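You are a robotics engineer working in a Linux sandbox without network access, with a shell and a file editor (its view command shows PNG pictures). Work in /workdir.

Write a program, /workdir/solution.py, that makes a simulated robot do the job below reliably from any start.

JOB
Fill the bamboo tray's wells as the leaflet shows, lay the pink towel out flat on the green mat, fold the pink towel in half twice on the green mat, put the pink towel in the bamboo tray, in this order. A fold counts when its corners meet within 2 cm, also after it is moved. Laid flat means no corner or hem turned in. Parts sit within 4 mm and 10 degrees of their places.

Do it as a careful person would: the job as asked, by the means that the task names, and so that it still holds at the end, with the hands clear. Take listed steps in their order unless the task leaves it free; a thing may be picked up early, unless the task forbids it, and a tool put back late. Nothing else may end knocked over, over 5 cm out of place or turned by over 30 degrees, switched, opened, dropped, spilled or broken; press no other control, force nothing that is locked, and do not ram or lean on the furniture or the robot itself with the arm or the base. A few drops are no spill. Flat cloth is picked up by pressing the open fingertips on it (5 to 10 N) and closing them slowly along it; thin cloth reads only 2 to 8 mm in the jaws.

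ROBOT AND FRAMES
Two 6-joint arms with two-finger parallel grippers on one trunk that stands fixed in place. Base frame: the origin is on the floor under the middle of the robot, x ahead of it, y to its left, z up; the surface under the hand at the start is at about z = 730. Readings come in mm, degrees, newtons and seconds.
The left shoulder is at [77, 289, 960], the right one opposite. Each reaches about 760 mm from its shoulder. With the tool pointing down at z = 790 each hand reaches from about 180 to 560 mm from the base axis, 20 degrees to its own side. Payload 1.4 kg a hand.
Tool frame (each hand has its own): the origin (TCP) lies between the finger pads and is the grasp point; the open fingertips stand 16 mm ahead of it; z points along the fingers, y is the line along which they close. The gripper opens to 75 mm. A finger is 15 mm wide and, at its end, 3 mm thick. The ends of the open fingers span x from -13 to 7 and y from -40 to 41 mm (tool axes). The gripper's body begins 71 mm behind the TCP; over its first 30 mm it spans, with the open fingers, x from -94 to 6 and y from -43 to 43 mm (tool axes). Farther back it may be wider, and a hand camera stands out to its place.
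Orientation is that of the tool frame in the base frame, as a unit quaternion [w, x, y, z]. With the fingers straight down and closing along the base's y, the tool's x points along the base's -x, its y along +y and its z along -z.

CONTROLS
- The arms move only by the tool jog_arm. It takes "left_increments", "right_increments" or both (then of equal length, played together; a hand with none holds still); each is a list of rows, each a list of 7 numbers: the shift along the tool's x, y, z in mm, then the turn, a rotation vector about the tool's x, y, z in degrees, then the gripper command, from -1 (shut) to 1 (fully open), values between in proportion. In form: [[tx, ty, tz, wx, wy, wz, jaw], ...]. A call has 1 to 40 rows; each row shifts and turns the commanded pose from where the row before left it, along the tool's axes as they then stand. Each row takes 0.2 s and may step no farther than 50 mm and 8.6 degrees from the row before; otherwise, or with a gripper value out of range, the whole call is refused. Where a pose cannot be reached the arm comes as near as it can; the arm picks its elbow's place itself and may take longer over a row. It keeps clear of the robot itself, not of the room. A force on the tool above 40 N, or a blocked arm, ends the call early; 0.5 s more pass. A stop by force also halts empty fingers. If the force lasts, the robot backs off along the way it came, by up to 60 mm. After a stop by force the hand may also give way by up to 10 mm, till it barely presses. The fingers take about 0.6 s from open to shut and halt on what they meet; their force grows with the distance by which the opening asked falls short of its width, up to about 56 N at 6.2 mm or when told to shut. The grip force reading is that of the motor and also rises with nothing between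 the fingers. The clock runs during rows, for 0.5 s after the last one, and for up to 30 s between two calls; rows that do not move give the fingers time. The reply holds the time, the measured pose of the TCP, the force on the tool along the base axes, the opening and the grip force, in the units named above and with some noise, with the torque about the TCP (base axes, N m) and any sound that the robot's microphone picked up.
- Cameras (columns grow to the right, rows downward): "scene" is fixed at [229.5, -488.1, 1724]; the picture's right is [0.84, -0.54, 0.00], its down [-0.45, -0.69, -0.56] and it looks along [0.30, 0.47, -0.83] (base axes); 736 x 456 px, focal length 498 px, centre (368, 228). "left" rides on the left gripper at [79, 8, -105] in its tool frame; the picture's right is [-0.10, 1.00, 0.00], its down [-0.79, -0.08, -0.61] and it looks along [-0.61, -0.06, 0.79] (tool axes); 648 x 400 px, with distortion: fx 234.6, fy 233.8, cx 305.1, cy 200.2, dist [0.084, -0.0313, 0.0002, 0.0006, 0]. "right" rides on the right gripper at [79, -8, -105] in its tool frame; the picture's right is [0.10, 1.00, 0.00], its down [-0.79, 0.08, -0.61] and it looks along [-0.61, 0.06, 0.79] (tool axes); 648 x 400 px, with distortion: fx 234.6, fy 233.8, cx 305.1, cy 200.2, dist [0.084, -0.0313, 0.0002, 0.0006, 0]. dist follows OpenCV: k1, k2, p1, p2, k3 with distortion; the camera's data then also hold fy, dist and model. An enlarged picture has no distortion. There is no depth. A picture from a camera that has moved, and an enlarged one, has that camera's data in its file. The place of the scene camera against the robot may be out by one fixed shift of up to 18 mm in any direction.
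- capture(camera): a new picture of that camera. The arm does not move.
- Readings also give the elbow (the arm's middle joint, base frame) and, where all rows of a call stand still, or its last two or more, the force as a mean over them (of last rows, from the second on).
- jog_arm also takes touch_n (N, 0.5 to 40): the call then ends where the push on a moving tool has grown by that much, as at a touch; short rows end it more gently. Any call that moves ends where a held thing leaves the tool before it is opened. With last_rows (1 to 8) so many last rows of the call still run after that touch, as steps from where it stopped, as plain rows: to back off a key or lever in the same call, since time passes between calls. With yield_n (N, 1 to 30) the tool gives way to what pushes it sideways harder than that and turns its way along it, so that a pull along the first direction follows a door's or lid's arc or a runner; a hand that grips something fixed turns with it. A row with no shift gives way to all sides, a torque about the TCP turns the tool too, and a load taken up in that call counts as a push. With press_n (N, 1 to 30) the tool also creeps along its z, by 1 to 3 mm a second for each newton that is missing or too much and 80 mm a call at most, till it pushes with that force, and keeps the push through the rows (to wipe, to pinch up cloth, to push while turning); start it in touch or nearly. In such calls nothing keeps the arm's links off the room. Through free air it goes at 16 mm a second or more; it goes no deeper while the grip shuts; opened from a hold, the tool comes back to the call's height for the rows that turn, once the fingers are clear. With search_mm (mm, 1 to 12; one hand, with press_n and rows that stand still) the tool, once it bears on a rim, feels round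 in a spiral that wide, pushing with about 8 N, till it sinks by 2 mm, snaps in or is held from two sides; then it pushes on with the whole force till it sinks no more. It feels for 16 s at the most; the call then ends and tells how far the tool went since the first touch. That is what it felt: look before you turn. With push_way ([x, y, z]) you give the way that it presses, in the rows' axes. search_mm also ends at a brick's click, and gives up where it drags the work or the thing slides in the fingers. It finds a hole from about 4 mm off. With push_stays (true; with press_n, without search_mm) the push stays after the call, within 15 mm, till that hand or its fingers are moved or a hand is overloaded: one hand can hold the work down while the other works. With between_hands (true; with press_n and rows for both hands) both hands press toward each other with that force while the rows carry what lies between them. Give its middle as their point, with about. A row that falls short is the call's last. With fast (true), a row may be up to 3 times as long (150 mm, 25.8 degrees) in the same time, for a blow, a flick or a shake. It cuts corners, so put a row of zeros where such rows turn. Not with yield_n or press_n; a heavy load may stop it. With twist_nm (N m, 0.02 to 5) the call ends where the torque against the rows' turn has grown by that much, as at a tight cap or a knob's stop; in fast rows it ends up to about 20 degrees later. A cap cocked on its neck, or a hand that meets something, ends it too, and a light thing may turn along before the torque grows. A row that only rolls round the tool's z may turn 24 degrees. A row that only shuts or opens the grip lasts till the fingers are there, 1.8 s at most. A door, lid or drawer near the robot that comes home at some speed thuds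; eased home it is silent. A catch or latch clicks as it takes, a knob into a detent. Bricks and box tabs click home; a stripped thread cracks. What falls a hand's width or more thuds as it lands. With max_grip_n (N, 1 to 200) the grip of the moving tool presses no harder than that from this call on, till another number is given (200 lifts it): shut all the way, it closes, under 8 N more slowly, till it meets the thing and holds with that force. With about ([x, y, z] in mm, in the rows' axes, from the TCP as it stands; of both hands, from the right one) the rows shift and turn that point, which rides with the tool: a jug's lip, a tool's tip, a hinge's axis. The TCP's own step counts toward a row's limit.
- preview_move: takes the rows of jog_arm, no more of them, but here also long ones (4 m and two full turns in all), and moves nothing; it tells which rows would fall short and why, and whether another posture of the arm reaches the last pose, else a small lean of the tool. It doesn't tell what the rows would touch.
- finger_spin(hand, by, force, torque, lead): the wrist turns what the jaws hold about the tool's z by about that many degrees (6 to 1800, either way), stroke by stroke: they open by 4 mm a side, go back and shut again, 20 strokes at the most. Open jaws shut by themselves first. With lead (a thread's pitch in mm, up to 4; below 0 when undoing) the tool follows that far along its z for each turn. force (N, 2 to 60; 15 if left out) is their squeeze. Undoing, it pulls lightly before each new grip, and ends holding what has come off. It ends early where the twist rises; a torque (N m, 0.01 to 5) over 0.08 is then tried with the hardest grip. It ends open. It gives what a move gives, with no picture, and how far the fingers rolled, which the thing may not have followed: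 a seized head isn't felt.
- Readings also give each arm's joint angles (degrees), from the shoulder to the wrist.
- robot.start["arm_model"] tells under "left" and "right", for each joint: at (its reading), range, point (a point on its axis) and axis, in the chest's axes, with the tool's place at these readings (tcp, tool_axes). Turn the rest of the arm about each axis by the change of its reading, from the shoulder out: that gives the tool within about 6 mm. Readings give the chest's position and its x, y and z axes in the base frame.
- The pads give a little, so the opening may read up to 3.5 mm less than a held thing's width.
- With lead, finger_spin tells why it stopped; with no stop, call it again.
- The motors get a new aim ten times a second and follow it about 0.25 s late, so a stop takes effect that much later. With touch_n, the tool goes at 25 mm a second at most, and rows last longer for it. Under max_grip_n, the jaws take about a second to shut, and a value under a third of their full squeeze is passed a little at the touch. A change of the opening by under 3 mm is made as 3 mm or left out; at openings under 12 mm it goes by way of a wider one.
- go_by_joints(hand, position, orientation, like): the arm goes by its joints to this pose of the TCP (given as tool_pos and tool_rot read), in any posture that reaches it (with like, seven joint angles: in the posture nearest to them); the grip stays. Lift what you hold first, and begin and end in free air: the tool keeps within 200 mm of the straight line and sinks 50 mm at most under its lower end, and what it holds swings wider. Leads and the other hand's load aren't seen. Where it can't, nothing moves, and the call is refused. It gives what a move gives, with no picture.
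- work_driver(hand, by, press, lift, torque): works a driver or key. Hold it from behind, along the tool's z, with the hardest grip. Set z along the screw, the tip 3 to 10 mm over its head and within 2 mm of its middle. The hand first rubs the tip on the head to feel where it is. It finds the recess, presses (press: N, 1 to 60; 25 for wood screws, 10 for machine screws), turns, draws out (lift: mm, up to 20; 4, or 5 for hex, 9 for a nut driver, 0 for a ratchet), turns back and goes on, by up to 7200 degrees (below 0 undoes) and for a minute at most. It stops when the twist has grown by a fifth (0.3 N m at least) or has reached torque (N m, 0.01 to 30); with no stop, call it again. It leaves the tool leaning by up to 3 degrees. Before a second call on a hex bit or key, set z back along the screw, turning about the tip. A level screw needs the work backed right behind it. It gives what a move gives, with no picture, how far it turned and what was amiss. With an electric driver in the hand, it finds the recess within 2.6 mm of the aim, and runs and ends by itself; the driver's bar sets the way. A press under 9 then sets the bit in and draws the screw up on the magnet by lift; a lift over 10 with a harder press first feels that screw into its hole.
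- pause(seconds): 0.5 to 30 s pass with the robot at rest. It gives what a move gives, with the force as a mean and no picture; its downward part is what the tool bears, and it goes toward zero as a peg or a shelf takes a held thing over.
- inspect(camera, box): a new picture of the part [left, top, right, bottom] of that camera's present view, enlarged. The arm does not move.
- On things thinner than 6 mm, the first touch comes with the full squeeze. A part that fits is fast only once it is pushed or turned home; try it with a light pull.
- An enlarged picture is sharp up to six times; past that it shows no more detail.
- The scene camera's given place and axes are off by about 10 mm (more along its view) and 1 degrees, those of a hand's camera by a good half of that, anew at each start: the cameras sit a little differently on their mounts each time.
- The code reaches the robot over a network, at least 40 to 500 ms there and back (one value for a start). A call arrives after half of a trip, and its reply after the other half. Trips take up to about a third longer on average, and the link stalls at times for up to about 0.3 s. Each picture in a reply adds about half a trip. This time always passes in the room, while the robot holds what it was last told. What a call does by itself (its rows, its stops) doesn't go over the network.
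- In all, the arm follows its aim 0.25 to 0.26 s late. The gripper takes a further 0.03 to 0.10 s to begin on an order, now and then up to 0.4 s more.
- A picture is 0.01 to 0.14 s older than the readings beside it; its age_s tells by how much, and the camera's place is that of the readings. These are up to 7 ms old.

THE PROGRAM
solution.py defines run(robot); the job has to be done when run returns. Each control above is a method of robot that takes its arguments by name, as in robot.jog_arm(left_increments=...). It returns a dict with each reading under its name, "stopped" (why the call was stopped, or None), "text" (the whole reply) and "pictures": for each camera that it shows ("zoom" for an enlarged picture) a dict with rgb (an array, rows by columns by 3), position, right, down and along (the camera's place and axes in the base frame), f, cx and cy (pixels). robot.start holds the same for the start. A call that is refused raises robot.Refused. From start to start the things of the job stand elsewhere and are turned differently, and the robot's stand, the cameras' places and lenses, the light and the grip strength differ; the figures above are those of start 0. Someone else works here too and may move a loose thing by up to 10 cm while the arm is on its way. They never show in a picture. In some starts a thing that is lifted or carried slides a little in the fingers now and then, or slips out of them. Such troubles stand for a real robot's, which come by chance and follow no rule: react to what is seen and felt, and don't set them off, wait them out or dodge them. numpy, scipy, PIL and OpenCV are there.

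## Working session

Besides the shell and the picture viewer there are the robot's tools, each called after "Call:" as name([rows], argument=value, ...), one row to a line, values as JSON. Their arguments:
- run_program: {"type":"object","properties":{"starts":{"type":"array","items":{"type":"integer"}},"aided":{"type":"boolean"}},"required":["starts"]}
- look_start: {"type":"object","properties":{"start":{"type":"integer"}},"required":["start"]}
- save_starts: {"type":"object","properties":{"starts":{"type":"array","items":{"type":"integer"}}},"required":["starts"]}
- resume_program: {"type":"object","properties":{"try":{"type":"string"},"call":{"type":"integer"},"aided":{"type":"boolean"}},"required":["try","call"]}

Start 0 reads:
t: 0.0
left_tool_pos: [314.7, 111.3, 996.0]
left_tool_rot: [0.001, 0.004, 1.0, -0.005]
left_ft_force: [-0.6, 0.3, 0.2]
left_torque: [-0.03, -0.01, 0.0]
left_width: 74.9
left_gripper_force: 0.0
left_joint angles: [32.1, 17.8, 0.0, 80.2, 81.5, 89.5, 31.6]
left_elbow: [145.1, 246.2, 1211.0]
right_tool_pos: [257.8, -465.3, 1011.1]
right_tool_rot: [-0.003, 0.005, 1.0, -0.002]
right_ft_force: [0.9, -0.6, 0.5]
right_torque: [0.02, 0.0, 0.01]
right_width: 74.9
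right_gripper_force: 0.1
right_joint angles: [-34.2, 4.9, 0.0, 92.4, 82.7, 90.4, -33.6]
right_elbow: [95.1, -324.1, 1223.0]
chest position: [0.0, 0.2, 960.0]
chest axes: [[1.0, 0.0004, 0.0], [-0.0004, 1.0, 0.0], [0.0, 0.0, 1.0]]
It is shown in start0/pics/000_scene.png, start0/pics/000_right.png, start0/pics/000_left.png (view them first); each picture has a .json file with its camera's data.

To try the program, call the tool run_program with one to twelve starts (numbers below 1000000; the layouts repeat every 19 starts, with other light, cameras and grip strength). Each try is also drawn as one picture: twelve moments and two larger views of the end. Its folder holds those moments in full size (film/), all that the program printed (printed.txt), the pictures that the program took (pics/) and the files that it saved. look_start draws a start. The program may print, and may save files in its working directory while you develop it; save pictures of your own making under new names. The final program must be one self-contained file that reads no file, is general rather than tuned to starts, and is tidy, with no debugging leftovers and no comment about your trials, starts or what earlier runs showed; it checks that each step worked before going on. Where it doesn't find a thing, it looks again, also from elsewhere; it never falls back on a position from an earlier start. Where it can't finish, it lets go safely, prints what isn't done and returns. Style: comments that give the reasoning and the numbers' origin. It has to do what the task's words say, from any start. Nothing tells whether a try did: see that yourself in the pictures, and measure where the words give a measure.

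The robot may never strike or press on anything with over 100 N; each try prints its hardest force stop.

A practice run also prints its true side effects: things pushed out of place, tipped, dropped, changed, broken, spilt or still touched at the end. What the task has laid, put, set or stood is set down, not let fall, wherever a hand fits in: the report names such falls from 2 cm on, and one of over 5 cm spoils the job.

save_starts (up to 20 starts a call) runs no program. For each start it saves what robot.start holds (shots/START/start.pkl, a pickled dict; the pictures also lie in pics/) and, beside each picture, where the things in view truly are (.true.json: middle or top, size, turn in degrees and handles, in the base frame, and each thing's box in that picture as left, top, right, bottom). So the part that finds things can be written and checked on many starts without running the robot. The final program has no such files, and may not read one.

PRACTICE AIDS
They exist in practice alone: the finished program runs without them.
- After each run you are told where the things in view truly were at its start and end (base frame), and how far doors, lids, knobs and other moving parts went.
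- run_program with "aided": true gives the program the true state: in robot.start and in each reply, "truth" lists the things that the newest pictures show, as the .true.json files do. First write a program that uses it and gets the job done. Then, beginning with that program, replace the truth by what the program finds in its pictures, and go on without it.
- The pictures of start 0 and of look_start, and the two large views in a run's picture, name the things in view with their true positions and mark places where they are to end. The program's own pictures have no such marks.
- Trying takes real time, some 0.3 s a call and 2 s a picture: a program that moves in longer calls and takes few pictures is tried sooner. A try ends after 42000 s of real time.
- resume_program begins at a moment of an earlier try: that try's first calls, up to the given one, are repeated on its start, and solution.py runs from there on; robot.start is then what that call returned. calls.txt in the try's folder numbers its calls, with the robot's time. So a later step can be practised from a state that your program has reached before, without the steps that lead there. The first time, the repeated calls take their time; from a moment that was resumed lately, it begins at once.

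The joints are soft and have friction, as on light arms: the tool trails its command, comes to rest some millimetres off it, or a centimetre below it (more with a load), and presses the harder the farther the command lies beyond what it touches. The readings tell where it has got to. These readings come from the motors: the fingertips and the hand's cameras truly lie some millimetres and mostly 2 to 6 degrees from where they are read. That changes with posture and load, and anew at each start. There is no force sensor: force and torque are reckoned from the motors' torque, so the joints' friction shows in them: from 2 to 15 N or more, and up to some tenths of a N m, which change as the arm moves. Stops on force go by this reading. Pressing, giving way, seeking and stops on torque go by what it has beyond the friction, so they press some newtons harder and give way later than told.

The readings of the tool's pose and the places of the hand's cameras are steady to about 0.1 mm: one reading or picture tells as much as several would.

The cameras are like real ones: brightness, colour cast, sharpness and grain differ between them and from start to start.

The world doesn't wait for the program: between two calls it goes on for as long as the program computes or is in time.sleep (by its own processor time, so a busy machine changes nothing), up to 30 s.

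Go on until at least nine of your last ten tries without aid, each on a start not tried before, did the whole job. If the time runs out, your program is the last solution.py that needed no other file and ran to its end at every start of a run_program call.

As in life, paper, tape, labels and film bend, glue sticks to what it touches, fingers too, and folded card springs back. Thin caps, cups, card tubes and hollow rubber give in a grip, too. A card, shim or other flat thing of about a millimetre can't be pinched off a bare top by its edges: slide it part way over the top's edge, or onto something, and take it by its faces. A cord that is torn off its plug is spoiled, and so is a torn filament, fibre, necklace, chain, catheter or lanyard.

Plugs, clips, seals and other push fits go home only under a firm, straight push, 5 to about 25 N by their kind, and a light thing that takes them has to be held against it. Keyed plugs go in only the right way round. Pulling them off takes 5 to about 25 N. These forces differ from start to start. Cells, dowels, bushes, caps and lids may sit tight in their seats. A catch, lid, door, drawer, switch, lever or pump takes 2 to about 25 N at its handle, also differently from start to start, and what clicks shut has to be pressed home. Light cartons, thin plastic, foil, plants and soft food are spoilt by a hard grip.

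```bash
cd /workdir; ls -laR . | head -60; nproc; free -g; python3 -c "import numpy, scipy, cv2, PIL; print(numpy.__version__, scipy.__version__, cv2.__version__, PIL.__version__)"; python3 --version
```

```text
.:
total 16
drwxr-xr-x  4 agent agent 4096 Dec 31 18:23 .
drwxr-xr-x 22 root  root  4096 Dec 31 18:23 ..
drwxr-xr-x  2 agent agent 4096 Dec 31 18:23 pics
drwxr-xr-x  3 agent agent 4096 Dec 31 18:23 start0

./pics:
total 8
drwxr-xr-x 2 agent agent 4096 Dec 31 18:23 .
drwxr-xr-x 4 agent agent 4096 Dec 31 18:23 ..

./start0:
total 12
drwxr-xr-x 3 agent agent 4096 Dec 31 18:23 .
drwxr-xr-x 4 agent agent 4096 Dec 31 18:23 ..
drwxr-xr-x 2 agent agent 4096 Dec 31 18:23 pics

./start0/pics:
total 1248
drwxr-xr-x 2 agent agent   4096 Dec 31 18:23 .
drwxr-xr-x 3 agent agent   4096 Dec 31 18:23 ..
-rw-r--r-- 1 agent agent    274 Jan  1  1970 000_left.json
-rw-r--r-- 1 agent agent 329366 Jan  1  1970 000_left.png
-rw-r--r-- 1 agent agent    275 Jan  1  1970 000_right.json
-rw-r--r-- 1 agent agent 338954 Jan  1  1970 000_right.png
-rw-r--r-- 1 agent agent    197 Jan  1  1970 000_scene.json
-rw-r--r-- 1 agent agent 582024 Jan  1  1970 000_scene.png
2
               total        used        free      shared  buff/cache   available
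Mem:               3           0           3           0           0           3
Swap:              0           0           0
2.3.5 1.16.1 4.12.0 12.3.0
Python 3.13.15
```

View /workdir/start0/pics/000_scene.png

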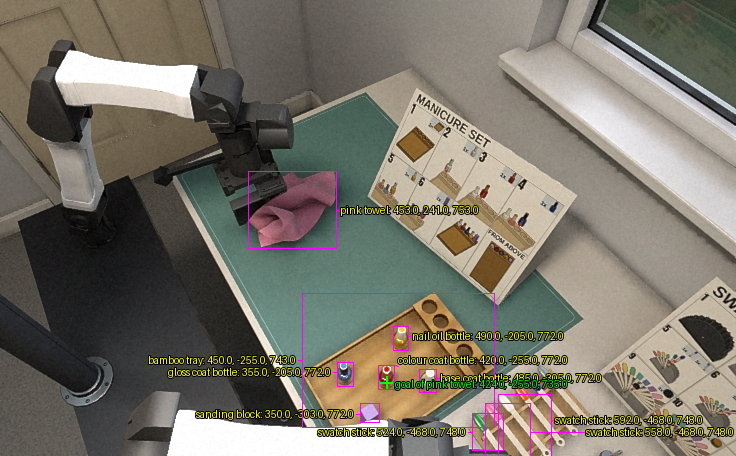

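View /workdir/start0/pics/000_right.png

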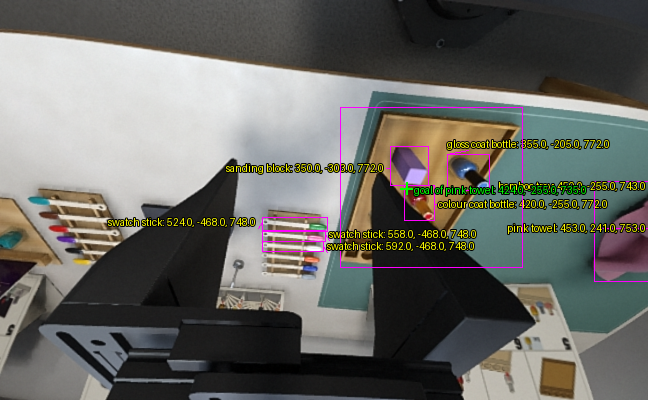

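View /workdir/start0/pics/000_left.png

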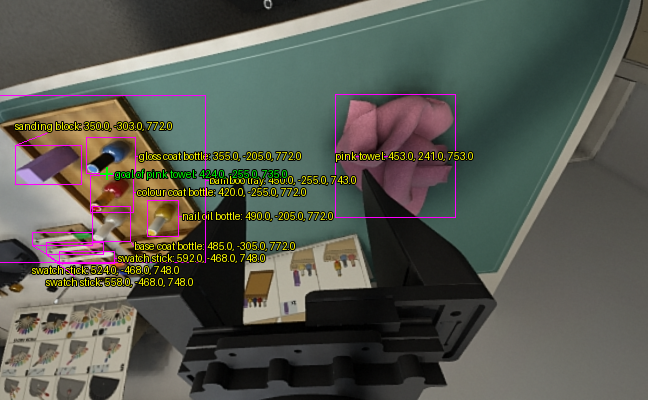

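Call:
save_starts(starts=[0,1,2,3,4,5,6,7,8,9,10,11,12,13,14,15,16,17,18])

```text
shots/0: start.pkl, pics/000_scene.true.json, pics/000_right.true.json, pics/000_left.true.json
shots/1: start.pkl, pics/000_scene.true.json, pics/000_right.true.json, pics/000_left.true.json
shots/2: start.pkl, pics/000_scene.true.json, pics/000_right.true.json, pics/000_left.true.json
shots/3: start.pkl, pics/000_scene.true.json, pics/000_right.true.json, pics/000_left.true.json
shots/4: start.pkl, pics/000_scene.true.json, pics/000_right.true.json, pics/000_left.true.json
shots/5: start.pkl, pics/000_scene.true.json, pics/000_right.true.json, pics/000_left.true.json
shots/6: start.pkl, pics/000_scene.true.json, pics/000_right.true.json, pics/000_left.true.json
shots/7: start.pkl, pics/000_scene.true.json, pics/000_right.true.json, pics/000_left.true.json
shots/8: start.pkl, pics/000_scene.true.json, pics/000_right.true.json, pics/000_left.true.json
shots/9: start.pkl, pics/000_scene.true.json, pics/000_right.true.json, pics/000_left.true.json
shots/10: start.pkl, pics/000_scene.true.json, pics/000_right.true.json, pics/000_left.true.json
shots/11: start.pkl, pics/000_scene.true.json, pics/000_right.true.json, pics/000_left.true.json
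shots/12: start.pkl, pics/000_scene.true.json, pics/000_right.true.json, pics/000_left.true.json
shots/13: start.pkl, pics/000_scene.true.json, pics/000_right.true.json, pics/000_left.true.json
shots/14: start.pkl, pics/000_scene.true.json, pics/000_right.true.json, pics/000_left.true.json
shots/15: start.pkl, pics/000_scene.true.json, pics/000_right.true.json, pics/000_left.true.json
shots/16: start.pkl, pics/000_scene.true.json, pics/000_right.true.json, pics/000_left.true.json
shots/17: start.pkl, pics/000_scene.true.json, pics/000_right.true.json, pics/000_left.true.json
shots/18: start.pkl, pics/000_scene.true.json, pics/000_right.true.json, pics/000_left.true.json
```

```bash
cd /workdir; cat start0/pics/*.json; ls -R shots | head -30
```

```text
{"position": [235.7, 120.9, 1100.0], "right": [0.1046, 0.9945, -0.0115], "down": [0.786, -0.0755, 0.6135], "along": [0.6092, -0.0733, -0.7896], "f": 234.6, "cx": 305.1, "cy": 200.2, "fy": 233.8, "dist": [0.084, -0.0313, 0.0002, 0.0006, 0], "model": "radial", "age_s": 0.016}{"position": [179.8, -471.4, 1116.4], "right": [-0.0879, 0.9961, -0.0044], "down": [0.7913, 0.0726, 0.6071], "along": [0.6051, 0.0499, -0.7947], "f": 234.6, "cx": 305.1, "cy": 200.2, "fy": 233.8, "dist": [0.084, -0.0313, 0.0002, 0.0006, 0], "model": "radial", "age_s": 0.047}{"position": [229.5, -488.1, 1724.0], "right": [0.8399, -0.5428, 0.0], "down": [-0.4491, -0.6949, -0.5616], "along": [0.3049, 0.4717, -0.8274], "f": 498.3, "cx": 368.0, "cy": 228.0, "age_s": 0.044}shots:
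0
1
10
11
12
13
14
15
16
17
18
2
3
4
5
6
7
8
9

shots/0:
pics
start.pkl

shots/0/pics:
000_left.json
000_left.png
000_left.true.json
000_right.json
```

```bash
cd /workdir; ls shots/0/pics; cat shots/0/pics/000_scene.true.json; echo; python3 -c "
import pickle
s=pickle.load(open('shots/0/start.pkl','rb'))
for k,v in s.items():
    if k!='pictures': print(k,':',v)
for k,v in s['pictures'].items():
    print(k,{a:(b.shape if a=='rgb' else b) for a,b in v.items()})
"
```

```text
000_left.json
000_left.png
000_left.true.json
000_right.json
000_right.png
000_right.true.json
000_scene.json
000_scene.png
000_scene.true.json
{"time_s": 0.0, "things": [{"name": "base coat bottle", "centre": [485.0, -305.0, 772.0], "size": [31.0, 31.0, 74.0], "yaw": -90.0, "tilt": 0, "foot_top_z": [735.0, 809.0], "box": [419, 369, 436, 392]}, {"name": "colour coat bottle", "centre": [420.0, -255.0, 772.0], "size": [31.0, 31.0, 74.0], "yaw": -90.0, "tilt": 0, "foot_top_z": [735.0, 809.0], "box": [378, 365, 394, 389]}, {"name": "gloss coat bottle", "centre": [355.0, -205.0, 772.0], "size": [31.0, 31.0, 74.0], "yaw": -90.0, "tilt": 0, "foot_top_z": [735.0, 809.0], "box": [337, 362, 353, 386]}, {"name": "nail oil bottle", "centre": [490.0, -205.0, 772.0], "size": [31.0, 31.0, 74.0], "yaw": -90.0, "tilt": 0, "foot_top_z": [735.0, 809.0], "box": [393, 326, 408, 350]}, {"name": "sanding block", "centre": [350.0, -303.0, 772.0], "size": [25.0, 25.0, 75.0], "yaw": -90.0, "tilt": 0, "foot_top_z": [735.0, 810.0], "box": [360, 403, 379, 422]}, {"name": "pink towel", "centre": [453.0, 241.0, 753.0], "corners": [[350.0, 171.0, 733.0], [558.0, 184.0, 749.0], [616.0, 284.0, 733.0], [413.0, 319.0, 733.0]], "top_z": 801.0, "own_corners": [[498.0, 336.0, 733.0], [398.0, 247.0, 733.0], [350.0, 171.0, 733.0], [616.0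, 284.0, 733.0]], "lies_open": 0.3, "box": [248, 171, 336, 248]}, {"name": "green mat", "top": [560.0, 65.0, 730.0], "size": [880.0, 600.0], "yaw": 90.0}, {"name": "bamboo tray", "top": [424.0, -255.0, 735.0], "size": [190.0, 267.0], "yaw": -90.0}, {"name": "swatch stick", "centre": [524.0, -468.0, 748.0], "size": [136.0, 17.0, 5.0], "yaw": 89.0, "tilt": 0, "foot_top_z": [745.0, 750.0], "box": [472, 413, 503, 450]}, {"name": "swatch stick", "centre": [558.0, -468.0, 748.0], "size": [136.0, 17.0, 5.0], "yaw": 90.0, "tilt": 0, "foot_top_z": [745.0, 750.0], "box": [485, 403, 530, 456]}, {"name": "bamboo tray", "centre": [450.0, -255.0, 743.0], "size": [200.0, 330.0, 26.0], "yaw": -90.0, "tilt": 0, "foot_top_z": [730.0, 756.0], "box": [302, 293, 494, 427]}, {"name": "swatch stick", "centre": [592.0, -468.0, 748.0], "size": [136.0, 17.0, 5.0], "yaw": 91.0, "tilt": 0, "foot_top_z": [745.0, 750.0], "box": [498, 394, 551, 456]}]}
stopped : None
text : t: 0.0
left_tool_pos: [314.7, 111.3, 996.0]
left_tool_rot: [0.001, 0.004, 1.0, -0.005]
left_ft_force: [-0.6, 0.3, 0.2]
left_torque: [-0.03, -0.01, 0.0]
left_width: 74.9
left_gripper_force: 0.0
left_joint angles: [32.1, 17.8, 0.0, 80.2, 81.5, 89.5, 31.6]
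left_elbow: [145.1, 246.2, 1211.0]
right_tool_pos: [257.8, -465.3, 1011.1]
right_tool_rot: [-0.003, 0.005, 1.0, -0.002]
right_ft_force: [0.9, -0.6, 0.5]
right_torque: [0.02, 0.0, 0.01]
right_width: 74.9
right_gripper_force: 0.1
right_joint angles: [-34.2, 4.9, 0.0, 92.4, 82.7, 90.4, -33.6]
right_elbow: [95.1, -324.1, 1223.0]
chest position: [0.0, 0.2, 960.0]
chest axes: [[1.0, 0.0004, 0.0], [-0.0004, 1.0, 0.0], [0.0, 0.0, 1.0]]
t : 0.0
left_tool_pos : [314.7, 111.3, 996.0]
left_tool_rot : [0.001, 0.004, 1.0, -0.005]
left_ft_force : [-0.6, 0.3, 0.2]
left_torque : [-0.03, -0.01, 0.0]
left_width : 74.9
left_gripper_force : 0.0
left_joint angles : [32.1, 17.8, 0.0, 80.2, 81.5, 89.5, 31.6]
left_elbow : [145.1, 246.2, 1211.0]
right_tool_pos : [257.8, -465.3, 1011.1]
right_tool_rot : [-0.003, 0.005, 1.0, -0.002]
right_ft_force : [0.9, -0.6, 0.5]
right_torque : [0.02, 0.0, 0.01]
right_width : 74.9
right_gripper_force : 0.1
right_joint angles : [-34.2, 4.9, 0.0, 92.4, 82.7, 90.4, -33.6]
right_elbow : [95.1, -324.1, 1223.0]
chest position : [0.0, 0.2, 960.0]
chest axes : [[1.0, 0.0004, 0.0], [-0.0004, 1.0, 0.0], [0.0, 0.0, 1.0]]
arm_model : {'left': {'at': [32.12, 17.84, 0.0, 80.25, 81.5, 89.52, 31.65], 'range': [[-148.0, 173.0], [-88.0, 118.0], [0.0, 0.0], [2.0, 175.0], [-88.0, 88.0], [2.0, 178.0], [-118.0, 118.0]], 'point': [[60.0, 300.0, -40.9], [76.9, 289.3, 0.0], [76.9, 289.3, 0.0], [145.4, 246.3, 251.3], [358.0, 112.9, 276.2], [391.9, 91.6, 202.5], [358.5, 112.2, 166.9]], 'axis': [[0.0, 0.0, -1.0], [0.5317, 0.847, 0.0], [0.0, 0.0, 0.0], [0.5317, 0.847, 0.0], [0.5317, 0.847, 0.0], [0.8469, -0.5317, 0.0071], [-0.0016, 0.0109, 0.9999]], 'slides': [False, False, False, False, False, False, False], 'tcp': [314.7, 111.2, 35.9], 'tool_axes': [[-1.0, 0.0082, -0.0017], [0.0082, 0.9999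, -0.0109], [0.0016, -0.0109, -0.9999]]}, 'right': {'at': [-34.25, 4.94, 0.0, 92.43, 82.74, 90.37, -33.64], 'range': [[-148.0, 173.0], [-88.0, 118.0], [0.0, 0.0], [2.0, 175.0], [-88.0, 88.0], [2.0, 178.0], [-118.0, 118.0]], 'point': [[60.0, -300.0, -40.9], [76.5, -311.2, 0.0], [76.5, -311.2, 0.0], [95.3, -324.0, 263.0], [302.6, -465.1, 291.1], [335.1, -487.3, 217.0], [302.2, -465.2, 181.8]], 'axis': [[0.0, 0.0, 1.0], [0.5628, 0.8266, 0.0], [0.0, 0.0, 0.0], [0.5628, 0.8266, 0.0], [0.5628, 0.8266, 0.0], [-0.8266, 0.5628, 0.0019], [-0.0052, -0.0043, -1.0]], 'slides': [False, False, False, False, False, False, False], 'tcp': [257.6, -465.3, 51.0], 'tool_axes': [[-0.9999, 0.0106, 0.0051], [0.0106, 0.9999, -0.0043], [-0.0052, -0.0043, -1.0]]}}
scene {'position': array([ 229.5, -488.1, 1724. ]), 'right': array([ 0.8399, -0.5428,  0.    ]), 'down': array([-0.4491, -0.6949, -0.5616]), 'along': array([ 0.3049,  0.4717, -0.8274]), 'f': 498.3, 'cx': 368.0, 'cy': 228.0, 'age_s': 0.044, 'rgb': (456, 736, 3)}
right {'position': array([ 179.8, -471.4, 1116.4]), 'right': array([-0.0879,  0.9961, -0.0044]), 'down': array([0.7913, 0.0726, 0.6071]), 'along': array([ 0.6051,  0.0499, -0.7947]), 'f': 234.6, 'cx': 305.1, 'cy': 200.2, 'fy': 233.8, 'dist': array([ 0.084 , -0.0313,  0.0002,  0.0006,  0.    ]), 'model': 'radial', 'age_s': 0.047, 'rgb': (400, 648, 3)}
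left {'position': array([ 235.7,  120.9, 1100. ]), 'right': array([ 0.1046,  0.9945, -0.0115]), 'down': array([ 0.786 , -0.0755,  0.6135]), 'along': array([ 0.6092, -0.0733, -0.7896]), 'f': 234.6, 'cx': 305.1, 'cy': 200.2, 'fy': 233.8, 'dist': array([ 0.084 , -0.0313,  0.0002,  0.0006,  0.    ]), 'model': 'radial', 'age_s': 0.016, 'rgb': (400, 648, 3)}
```

```bash
cd /workdir; mkdir -p v; cat > montage.py <<'E'
import sys,pickle,numpy as np,cv2
def mont(ims,cols,scale=1.0):
    ims=[cv2.resize(i,None,fx=scale,fy=scale,interpolation=cv2.INTER_AREA if scale<1 else cv2.INTER_CUBIC) for i in ims]
    h=max(i.shape[0] for i in ims);w=max(i.shape[1] for i in ims)
    rows=(len(ims)+cols-1)//cols
    o=np.zeros((rows*h,cols*w,3),np.uint8)
    for k,i in enumerate(ims):
        o[(k//cols)*h:(k//cols)*h+i.shape[0],(k%cols)*w:(k%cols)*w+i.shape[1]]=i
    return o
E
python3 -c "
from montage import *
import json
for name,rng in (('a',range(0,6)),('b',range(6,12)),('c',range(12,19))):
    ims=[]
    for s in rng:
        d=pickle.load(open(f'shots/{s}/start.pkl','rb'))
        im=d['pictures']['scene']['rgb'][:,:,::-1].copy()
        cv2.putText(im,str(s),(10,30),0,1,(0,255,255),2)
        ims.append(im)
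    cv2.imwrite(f'v/scene_{name}.png',mont(ims,2 if len(ims)<7 else 3))
for s in range(19):
    d=pickle.load(open(f'shots/{s}/start.pkl','rb'))
    print('=====',s,d['left_tool_pos'],d['right_tool_pos'],d['pictures']['scene']['position'],d['pictures']['scene']['along'],d['pictures']['scene']['f'],d['pictures']['scene']['rgb'].shape, d['chest position'])
    seen={}
    for c in ('scene','left','right'):
        for t in json.load(open(f'shots/{s}/pics/000_{c}.true.json'))['things']:
            t.pop('box',None)
            if 'swatch' in t['name']: continue
            seen[json.dumps(t)]=t
    for t in seen.values():
        print('  ',t['name'],t.get('centre',t.get('top')),t.get('size'),t.get('yaw'),t.get('own_corners',''),t.get('lies_open',''),t.get('top_z',''))
"
```

```text
===== 0 [314.7, 111.3, 996.0] [257.8, -465.3, 1011.1] [ 229.5 -488.1 1724. ] [ 0.3049  0.4717 -0.8274] 498.3 (456, 736, 3) [0.0, 0.2, 960.0]
   base coat bottle [485.0, -305.0, 772.0] [31.0, 31.0, 74.0] -90.0   
   colour coat bottle [420.0, -255.0, 772.0] [31.0, 31.0, 74.0] -90.0   
   gloss coat bottle [355.0, -205.0, 772.0] [31.0, 31.0, 74.0] -90.0   
   nail oil bottle [490.0, -205.0, 772.0] [31.0, 31.0, 74.0] -90.0   
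   sanding block [350.0, -303.0, 772.0] [25.0, 25.0, 75.0] -90.0   
   pink towel [453.0, 241.0, 753.0] None None [[498.0, 336.0, 733.0], [398.0, 247.0, 733.0], [350.0, 171.0, 733.0], [616.0, 284.0, 733.0]] 0.3 801.0
   green mat [560.0, 65.0, 730.0] [880.0, 600.0] 90.0   
   bamboo tray [424.0, -255.0, 735.0] [190.0, 267.0] -90.0   
   bamboo tray [450.0, -255.0, 743.0] [200.0, 330.0, 26.0] -90.0   
===== 1 [325.5, 224.0, 1011.6] [263.7, -69.1, 983.3] [  61.7  340.2 1839.3] [ 0.2431 -0.1895 -0.9513] 458.0 (456, 736, 3) [-0.0, 0.0, 960.0]
   base coat bottle [385.0, -205.0, 772.0] [31.0, 31.0, 74.0] -90.0   
   colour coat bottle [320.0, -155.0, 772.0] [31.0, 31.0, 74.0] -90.0   
   gloss coat bottle [255.0, -105.0, 772.0] [31.0, 31.0, 74.0] -90.0   
   nail oil bottle [390.0, -105.0, 772.0] [31.0, 31.0, 74.0] -90.0   
   sanding block [250.0, -203.0, 772.0] [25.0, 25.0, 75.0] -90.0   
   pink towel [406.0, 389.0, 754.0] None None [[463.0, 477.0, 733.0], [353.0, 400.0, 733.0], [303.0, 321.0, 733.0], [552.0, 417.0, 733.0]] 0.27 802.0
   green mat [460.0, 165.0, 730.0] [880.0, 600.0] 90.0   
   bamboo tray [323.0, -155.0, 735.0] [190.0, 267.0] -90.0   
   bamboo tray [350.0, -155.0, 743.0] [200.0, 330.0, 26.0] -90.0   
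   leaflet [697.0, 117.0, 863.0] [420.0, 193.0, 265.0] -89.0   
===== 2 [273.6, 22.6, 961.3] [214.9, -509.3, 961.4] [-399.8  899.  2093. ] [ 0.4252 -0.526  -0.7366] 626.4 (456, 736, 3) [-0.1, -0.2, 960.0]
   base coat bottle [435.0, -405.0, 772.0] [31.0, 31.0, 74.0] -90.0   
   colour coat bottle [370.0, -355.0, 772.0] [31.0, 31.0, 74.0] -90.0   
   gloss coat bottle [305.0, -305.0, 772.0] [31.0, 31.0, 74.0] -90.0   
   nail oil bottle [440.0, -305.0, 772.0] [31.0, 31.0, 74.0] -90.0   
   sanding block [300.0, -403.0, 772.0] [25.0, 25.0, 75.0] -90.0   
   pink towel [510.0, 143.0, 754.0] None None [[581.0, 228.0, 733.0], [466.0, 157.0, 733.0], [403.0, 98.0, 735.0], [661.0, 161.0, 738.0]] 0.28 796.0
   green mat [510.0, -35.0, 730.0] [880.0, 600.0] 90.0   
   bamboo tray [373.0, -355.0, 735.0] [190.0, 267.0] -90.0   
   bamboo tray [400.0, -355.0, 743.0] [200.0, 330.0, 26.0] -90.0   
   stick rest [560.0, -570.0, 737.0] [110.0, 215.0, 15.0] -90.0   
===== 3 [266.9, 65.4, 994.3] [220.4, -505.7, 961.2] [ 162.9 -117.4 1842.6] [ 0.2829  0.0229 -0.9589] 616.9 (456, 736, 3) [-0.1, 0.2, 960.1]
   base coat bottle [485.0, -405.0, 772.0] [31.0, 31.0, 74.0] -90.0   
   colour coat bottle [420.0, -355.0, 772.0] [31.0, 31.0, 74.0] -90.0   
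   gloss coat bottle [355.0, -305.0, 772.0] [31.0, 31.0, 74.0] -90.0   
   nail oil bottle [490.0, -305.0, 772.0] [31.0, 31.0, 74.0] -90.0   
   sanding block [350.0, -403.0, 772.0] [25.0, 25.0, 75.0] -90.0   
   pink towel [564.0, 188.0, 754.0] None None [[634.0, 271.0, 733.0], [517.0, 205.0, 734.0], [454.0, 159.0, 733.0], [714.0, 190.0, 733.0]] 0.27 801.0
   green mat [560.0, -35.0, 730.0] [880.0, 600.0] 90.0   
   bamboo tray [423.0, -355.0, 735.0] [190.0, 267.0] -90.0   
   bamboo tray [450.0, -355.0, 743.0] [200.0, 330.0, 26.0] -90.0   
===== 4 [301.4, 149.0, 993.4] [256.2, -470.3, 1006.7] [ 165.    34.1 1856.4] [ 0.2877 -0.1052 -0.9519] 618.7 (456, 736, 3) [-0.1, 0.1, 959.9]
   base coat bottle [378.0, -283.0, 772.0] [31.0, 31.0, 74.0] -175.0   
   colour coat bottle [422.0, -214.0, 772.0] [31.0, 31.0, 74.0] -175.0   
   gloss coat bottle [466.0, -145.0, 772.0] [31.0, 31.0, 74.0] -175.0   
   nail oil bottle [478.0, -279.0, 772.0] [31.0, 31.0, 74.0] -175.0   
   sanding block [368.0, -149.0, 772.0] [25.0, 25.0, 75.0] -175.0   
   pink towel [493.0, 240.0, 751.0] None None [[572.0, 317.0, 733.0], [453.0, 256.0, 732.0], [382.0, 179.0, 733.0], [642.0, 247.0, 733.0]] 0.29 792.0
   green mat [510.0, 15.0, 730.0] [880.0, 600.0] 90.0   
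   bamboo tray [423.0, -218.0, 735.0] [190.0, 267.0] -175.0   
   bamboo tray [425.0, -244.0, 743.0] [200.0, 330.0, 26.0] -175.0   
   stick rest [560.0, -520.0, 737.0] [110.0, 215.0, 15.0] -90.0   
===== 5 [317.1, 105.6, 961.4] [239.5, -486.1, 996.1] [ 154.9 -492.2 1714. ] [ 0.383   0.4383 -0.8132] 596.3 (456, 736, 3) [0.0, 0.1, 960.0]
   base coat bottle [461.0, -335.0, 772.0] [31.0, 31.0, 74.0] -175.0   
   colour coat bottle [506.0, -266.0, 772.0] [31.0, 31.0, 74.0] -175.0   
   gloss coat bottle [550.0, -197.0, 772.0] [31.0, 31.0, 74.0] -175.0   
   nail oil bottle [561.0, -332.0, 772.0] [31.0, 31.0, 74.0] -175.0   
   sanding block [452.0, -200.0, 772.0] [25.0, 25.0, 75.0] -175.0   
   pink towel [548.0, 156.0, 753.0] None None [[587.0, 258.0, 733.0], [492.0, 160.0, 733.0], [445.0, 90.0, 733.0], [692.0, 205.0, 734.0]] 0.28 801.0
   green mat [560.0, -35.0, 730.0] [880.0, 600.0] 90.0   
   bamboo tray [506.0, -270.0, 735.0] [190.0, 267.0] -175.0   
   bamboo tray [508.0, -296.0, 743.0] [200.0, 330.0, 26.0] -175.0   
===== 6 [322.1, 95.0, 961.1] [223.9, -502.4, 960.7] [ 314.4 -225.8 1866.8] [ 0.1859  0.0809 -0.9792] 478.9 (456, 736, 3) [0.1, 0.0, 960.0]
   base coat bottle [535.0, -405.0, 772.0] [31.0, 31.0, 74.0] -90.0   
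   colour coat bottle [470.0, -355.0, 772.0] [31.0, 31.0, 74.0] -90.0   
   gloss coat bottle [405.0, -305.0, 772.0] [31.0, 31.0, 74.0] -90.0   
   nail oil bottle [540.0, -305.0, 772.0] [31.0, 31.0, 74.0] -90.0   
   sanding block [400.0, -403.0, 772.0] [25.0, 25.0, 75.0] -90.0   
   pink towel [584.0, 148.0, 753.0] None None [[656.0, 228.0, 733.0], [540.0, 166.0, 733.0], [472.0, 119.0, 733.0], [735.0, 155.0, 733.0]] 0.28 804.0
   green mat [610.0, -35.0, 730.0] [880.0, 600.0] 90.0   
   bamboo tray [473.0, -355.0, 735.0] [190.0, 267.0] -90.0   
   bamboo tray [500.0, -355.0, 743.0] [200.0, 330.0, 26.0] -90.0   
===== 7 [313.1, 116.4, 988.2] [264.0, -454.3, 960.1] [ 175.2   91.3 1844.4] [ 0.2609 -0.1045 -0.9597] 511.9 (456, 736, 3) [0.1, 0.2, 960.0]
   base coat bottle [501.0, -246.0, 772.0] [31.0, 31.0, 74.0] -76.0   
   colour coat bottle [426.0, -213.0, 772.0] [31.0, 31.0, 74.0] -76.0   
   gloss coat bottle [351.0, -181.0, 772.0] [31.0, 31.0, 74.0] -76.0   
   nail oil bottle [481.0, -148.0, 772.0] [31.0, 31.0, 74.0] -76.0   
   sanding block [370.0, -277.0, 772.0] [25.0, 25.0, 75.0] -76.0   
   pink towel [501.0, 299.0, 754.0] None None [[580.0, 365.0, 733.0], [453.0, 321.0, 733.0], [381.0, 274.0, 733.0], [647.0, 277.0, 737.0]] 0.26 803.0
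   green mat [560.0, 65.0, 730.0] [880.0, 600.0] 90.0   
   bamboo tray [429.0, -213.0, 735.0] [190.0, 267.0] -76.0   
   bamboo tray [455.0, -206.0, 743.0] [200.0, 330.0, 26.0] -76.0   
   stick rest [610.0, -470.0, 737.0] [110.0, 215.0, 15.0] -90.0   
   fan stand [575.0, -685.0, 762.0] [176.0, 116.0, 64.0] -90.0   
===== 8 [315.1, 239.9, 1010.0] [288.0, -421.2, 961.6] [  53.6  241.8 2170.6] [ 0.2651 -0.1502 -0.9524] 620.9 (456, 736, 3) [-0.3, 0.2, 960.2]
   base coat bottle [435.0, -128.0, 772.0] [31.0, 31.0, 74.0] 161.0   
   colour coat bottle [504.0, -83.0, 772.0] [31.0, 31.0, 74.0] 161.0   
   gloss coat bottle [572.0, -37.0, 772.0] [31.0, 31.0, 74.0] 161.0   
   nail oil bottle [528.0, -165.0, 772.0] [31.0, 31.0, 74.0] 161.0   
   sanding block [481.0, -1.0, 772.0] [25.0, 25.0, 75.0] 161.0   
   pink towel [535.0, 327.0, 752.0] None None [[610.0, 407.0, 733.0], [486.0, 353.0, 734.0], [418.0, 314.0, 733.0], [691.0, 312.0, 734.0]] 0.29 799.0
   green mat [560.0, 115.0, 730.0] [880.0, 600.0] 90.0   
   bamboo tray [503.0, -86.0, 735.0] [190.0, 267.0] 161.0   
   stick rest [610.0, -420.0, 737.0] [110.0, 215.0, 15.0] -90.0   
   bamboo tray [494.0, -111.0, 743.0] [200.0, 330.0, 26.0] 161.0   
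   fan stand [575.0, -635.0, 762.0] [176.0, 116.0, 64.0] -90.0   
===== 9 [319.9, 96.7, 961.5] [236.5, -490.1, 960.8] [  95.9 -450.1 1716.1] [ 0.3432  0.3557 -0.8693] 436.8 (456, 736, 3) [-0.1, 0.2, 960.0]
   base coat bottle [435.0, -355.0, 772.0] [31.0, 31.0, 74.0] -90.0   
   colour coat bottle [370.0, -305.0, 772.0] [31.0, 31.0, 74.0] -90.0   
   gloss coat bottle [305.0, -255.0, 772.0] [31.0, 31.0, 74.0] -90.0   
   nail oil bottle [440.0, -255.0, 772.0] [31.0, 31.0, 74.0] -90.0   
   sanding block [300.0, -353.0, 772.0] [25.0, 25.0, 75.0] -90.0   
   pink towel [430.0, 200.0, 755.0] None None [[479.0, 296.0, 733.0], [383.0, 202.0, 733.0], [327.0, 128.0, 733.0], [563.0, 257.0, 733.0]] 0.27 805.0
   green mat [510.0, 15.0, 730.0] [880.0, 600.0] 90.0   
   bamboo tray [373.0, -305.0, 735.0] [190.0, 267.0] -90.0   
   bamboo tray [400.0, -305.0, 743.0] [200.0, 330.0, 26.0] -90.0   
   stick rest [560.0, -520.0, 737.0] [110.0, 215.0, 15.0] -90.0   
   fan stand [525.0, -735.0, 762.0] [176.0, 116.0, 64.0] -90.0   
===== 10 [355.5, 176.7, 961.3] [305.5, -134.4, 982.0] [ -12.6  332.7 2176.1] [ 0.245  -0.2007 -0.9485] 592.4 (456, 736, 3) [0.1, -0.2, 960.1]
   base coat bottle [385.0, -305.0, 772.0] [31.0, 31.0, 74.0] -90.0   
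   colour coat bottle [320.0, -255.0, 772.0] [31.0, 31.0, 74.0] -90.0   
   gloss coat bottle [255.0, -205.0, 772.0] [31.0, 31.0, 74.0] -90.0   
   nail oil bottle [390.0, -205.0, 772.0] [31.0, 31.0, 74.0] -90.0   
   sanding block [250.0, -303.0, 772.0] [25.0, 25.0, 75.0] -90.0   
   pink towel [464.0, 267.0, 753.0] None None [[515.0, 359.0, 733.0], [412.0, 275.0, 733.0], [356.0, 193.0, 733.0], [628.0, 304.0, 733.0]] 0.31 802.0
   green mat [460.0, 65.0, 730.0] [880.0, 600.0] 90.0   
   bamboo tray [323.0, -255.0, 735.0] [190.0, 267.0] -90.0   
   bamboo tray [350.0, -255.0, 743.0] [200.0, 330.0, 26.0] -90.0   
   leaflet [680.0, 59.0, 863.0] [420.0, 193.0, 265.0] -105.0   
===== 11 [340.8, 203.5, 961.0] [266.0, -71.6, 1012.6] [ 158.4 -512.5 1637.6] [ 0.3208  0.5294 -0.7854] 521.1 (456, 736, 3) [0.2, 0.1, 960.2]
   base coat bottle [435.0, -255.0, 772.0] [31.0, 31.0, 74.0] -90.0   
   colour coat bottle [370.0, -205.0, 772.0] [31.0, 31.0, 74.0] -90.0   
   gloss coat bottle [305.0, -155.0, 772.0] [31.0, 31.0, 74.0] -90.0   
   nail oil bottle [440.0, -155.0, 772.0] [31.0, 31.0, 74.0] -90.0   
   sanding block [300.0, -253.0, 772.0] [25.0, 25.0, 75.0] -90.0   
   pink towel [481.0, 290.0, 751.0] None None [[549.0, 379.0, 733.0], [456.0, 305.0, 733.0], [372.0, 226.0, 734.0], [632.0, 308.0, 739.0]] 0.3 796.0
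   green mat [510.0, 115.0, 730.0] [880.0, 600.0] 90.0   
   bamboo tray [373.0, -205.0, 735.0] [190.0, 267.0] -90.0   
   bamboo tray [400.0, -205.0, 743.0] [200.0, 330.0, 26.0] -90.0   
===== 12 [271.1, 43.2, 998.8] [337.8, -204.7, 961.1] [  62.4 -800.2 1423.2] [ 0.4561  0.5998 -0.6575] 626.4 (456, 736, 3) [-0.1, 0.1, 960.1]
   base coat bottle [448.0, -383.0, 772.0] [31.0, 31.0, 74.0] -88.0   
   colour coat bottle [381.0, -336.0, 772.0] [31.0, 31.0, 74.0] -88.0   
   gloss coat bottle [314.0, -289.0, 772.0] [31.0, 31.0, 74.0] -88.0   
   nail oil bottle [449.0, -283.0, 772.0] [31.0, 31.0, 74.0] -88.0   
   sanding block [313.0, -387.0, 772.0] [25.0, 25.0, 75.0] -88.0   
   pink towel [432.0, 149.0, 752.0] None None [[501.0, 236.0, 733.0], [386.0, 165.0, 733.0], [324.0, 108.0, 734.0], [585.0, 154.0, 733.0]] 0.28 796.0
   green mat [510.0, -35.0, 730.0] [880.0, 600.0] 90.0   
   bamboo tray [385.0, -336.0, 735.0] [190.0, 267.0] -88.0   
   bamboo tray [411.0, -335.0, 743.0] [200.0, 330.0, 26.0] -88.0   
   leaflet [742.0, -97.0, 863.0] [420.0, 193.0, 265.0] -78.0   
===== 13 [303.0, 143.3, 961.2] [314.0, -118.9, 961.1] [ 142.6 -703.4 1501.2] [ 0.3762  0.6205 -0.6881] 520.2 (456, 736, 3) [0.1, 0.1, 960.0]
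   base coat bottle [385.0, -305.0, 772.0] [31.0, 31.0, 74.0] -90.0   
   colour coat bottle [320.0, -255.0, 772.0] [31.0, 31.0, 74.0] -90.0   
   gloss coat bottle [255.0, -205.0, 772.0] [31.0, 31.0, 74.0] -90.0   
   nail oil bottle [390.0, -205.0, 772.0] [31.0, 31.0, 74.0] -90.0   
   sanding block [250.0, -303.0, 772.0] [25.0, 25.0, 75.0] -90.0   
   pink towel [364.0, 247.0, 754.0] None None [[390.0, 349.0, 733.0], [308.0, 241.0, 733.0], [270.0, 169.0, 733.0], [502.0, 301.0, 733.0]] 0.26 804.0
   green mat [460.0, 65.0, 730.0] [880.0, 600.0] 90.0   
   bamboo tray [324.0, -255.0, 735.0] [190.0, 267.0] -90.0   
   bamboo tray [350.0, -255.0, 743.0] [200.0, 330.0, 26.0] -90.0   
   leaflet [680.0, -93.0, 863.0] [420.0, 193.0, 265.0] -82.0   
===== 14 [337.1, 203.9, 961.2] [287.3, -415.6, 957.2] [   4.3  112.8 2200.8] [ 0.2999 -0.0436 -0.953 ] 626.4 (456, 736, 3) [0.0, 0.1, 960.1]
   base coat bottle [435.0, -205.0, 772.0] [31.0, 31.0, 74.0] -90.0   
   colour coat bottle [370.0, -155.0, 772.0] [31.0, 31.0, 74.0] -90.0   
   gloss coat bottle [305.0, -105.0, 772.0] [31.0, 31.0, 74.0] -90.0   
   nail oil bottle [440.0, -105.0, 772.0] [31.0, 31.0, 74.0] -90.0   
   sanding block [300.0, -203.0, 772.0] [25.0, 25.0, 75.0] -90.0   
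   pink towel [471.0, 362.0, 754.0] None None [[526.0, 454.0, 733.0], [417.0, 374.0, 733.0], [367.0, 295.0, 733.0], [621.0, 390.0, 733.0]] 0.28 802.0
   green mat [510.0, 165.0, 730.0] [880.0, 600.0] 90.0   
   bamboo tray [373.0, -155.0, 735.0] [190.0, 267.0] -90.0   
   stick rest [560.0, -370.0, 737.0] [110.0, 215.0, 15.0] -90.0   
   fan stand [525.0, -585.0, 762.0] [176.0, 116.0, 64.0] -90.0   
   bamboo tray [400.0, -155.0, 743.0] [200.0, 330.0, 26.0] -90.0   
===== 15 [270.0, 51.5, 985.1] [317.4, -236.4, 988.5] [ 119.3  853.2 1248. ] [ 0.3025 -0.8194 -0.487 ] 532.6 (456, 736, 3) [0.1, -0.0, 960.1]
   base coat bottle [435.0, -405.0, 772.0] [31.0, 31.0, 74.0] -90.0   
   colour coat bottle [370.0, -355.0, 772.0] [31.0, 31.0, 74.0] -90.0   
   gloss coat bottle [305.0, -305.0, 772.0] [31.0, 31.0, 74.0] -90.0   
   nail oil bottle [440.0, -305.0, 772.0] [31.0, 31.0, 74.0] -90.0   
   sanding block [300.0, -403.0, 772.0] [25.0, 25.0, 75.0] -90.0   
   pink towel [484.0, 207.0, 755.0] None None [[554.0, 289.0, 733.0], [438.0, 221.0, 733.0], [368.0, 155.0, 733.0], [628.0, 228.0, 733.0]] 0.26 802.0
   green mat [510.0, -35.0, 730.0] [880.0, 600.0] 90.0   
   bamboo tray [373.0, -355.0, 735.0] [190.0, 267.0] -90.0   
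   bamboo tray [400.0, -355.0, 743.0] [200.0, 330.0, 26.0] -90.0   
===== 16 [348.0, 186.7, 961.4] [274.5, -442.6, 960.8] [  11.3 -594.3 1527.9] [ 0.3329  0.6337 -0.6983] 508.4 (456, 736, 3) [0.0, 0.1, 959.9]
   base coat bottle [435.0, -255.0, 772.0] [31.0, 31.0, 74.0] -90.0   
   colour coat bottle [370.0, -205.0, 772.0] [31.0, 31.0, 74.0] -90.0   
   gloss coat bottle [305.0, -155.0, 772.0] [31.0, 31.0, 74.0] -90.0   
   nail oil bottle [440.0, -155.0, 772.0] [31.0, 31.0, 74.0] -90.0   
   sanding block [300.0, -253.0, 772.0] [25.0, 25.0, 75.0] -90.0   
   pink towel [381.0, 297.0, 754.0] None None [[428.0, 390.0, 733.0], [327.0, 299.0, 733.0], [277.0, 234.0, 733.0], [517.0, 355.0, 736.0]] 0.26 802.0
   green mat [510.0, 115.0, 730.0] [880.0, 600.0] 90.0   
   bamboo tray [373.0, -205.0, 735.0] [190.0, 267.0] -90.0   
   bamboo tray [400.0, -205.0, 743.0] [200.0, 330.0, 26.0] -90.0   
   stick rest [560.0, -420.0, 737.0] [110.0, 215.0, 15.0] -90.0   
   fan stand [525.0, -635.0, 762.0] [176.0, 116.0, 64.0] -90.0   
   leaflet [719.0, 132.0, 863.0] [420.0, 193.0, 265.0] -87.0   
===== 17 [268.0, 59.5, 961.3] [240.6, -488.2, 960.4] [ 258.7  144.8 1855.4] [ 0.136  -0.1893 -0.9724] 384.9 (456, 736, 3) [-0.1, -0.0, 960.0]
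   base coat bottle [485.0, -355.0, 772.0] [31.0, 31.0, 74.0] -90.0   
   colour coat bottle [420.0, -305.0, 772.0] [31.0, 31.0, 74.0] -90.0   
   gloss coat bottle [355.0, -255.0, 772.0] [31.0, 31.0, 74.0] -90.0   
   nail oil bottle [490.0, -255.0, 772.0] [31.0, 31.0, 74.0] -90.0   
   sanding block [350.0, -353.0, 772.0] [25.0, 25.0, 75.0] -90.0   
   pink towel [507.0, 227.0, 752.0] None None [[587.0, 304.0, 733.0], [468.0, 242.0, 732.0], [396.0, 168.0, 733.0], [655.0, 241.0, 733.0]] 0.28 792.0
   green mat [560.0, 15.0, 730.0] [880.0, 600.0] 90.0   
   bamboo tray [423.0, -305.0, 735.0] [190.0, 267.0] -90.0   
   bamboo tray [450.0, -305.0, 743.0] [200.0, 330.0, 26.0] -90.0   
   stick rest [610.0, -520.0, 737.0] [110.0, 215.0, 15.0] -90.0   
===== 18 [332.1, 213.9, 961.4] [270.6, -43.6, 961.3] [   6.7  918.5 1447.6] [ 0.3139 -0.6718 -0.6709] 471.2 (456, 736, 3) [-0.1, 0.1, 960.0]
   base coat bottle [385.0, -205.0, 772.0] [31.0, 31.0, 74.0] -90.0   
   colour coat bottle [320.0, -155.0, 772.0] [31.0, 31.0, 74.0] -90.0   
   gloss coat bottle [255.0, -105.0, 772.0] [31.0, 31.0, 74.0] -90.0   
   nail oil bottle [390.0, -105.0, 772.0] [31.0, 31.0, 74.0] -90.0   
   sanding block [250.0, -203.0, 772.0] [25.0, 25.0, 75.0] -90.0   
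   pink towel [319.0, 370.0, 753.0] None None [[370.0, 462.0, 733.0], [262.0, 378.0, 732.0], [214.0, 286.0, 733.0], [482.0, 399.0, 733.0]] 0.31 801.0
   green mat [460.0, 165.0, 730.0] [880.0, 600.0] 90.0   
   bamboo tray [324.0, -155.0, 735.0] [190.0, 267.0] -90.0   
   bamboo tray [350.0, -155.0, 743.0] [200.0, 330.0, 26.0] -90.0   
   leaflet [703.0, 114.0, 863.0] [420.0, 193.0, 265.0] -105.0   
```

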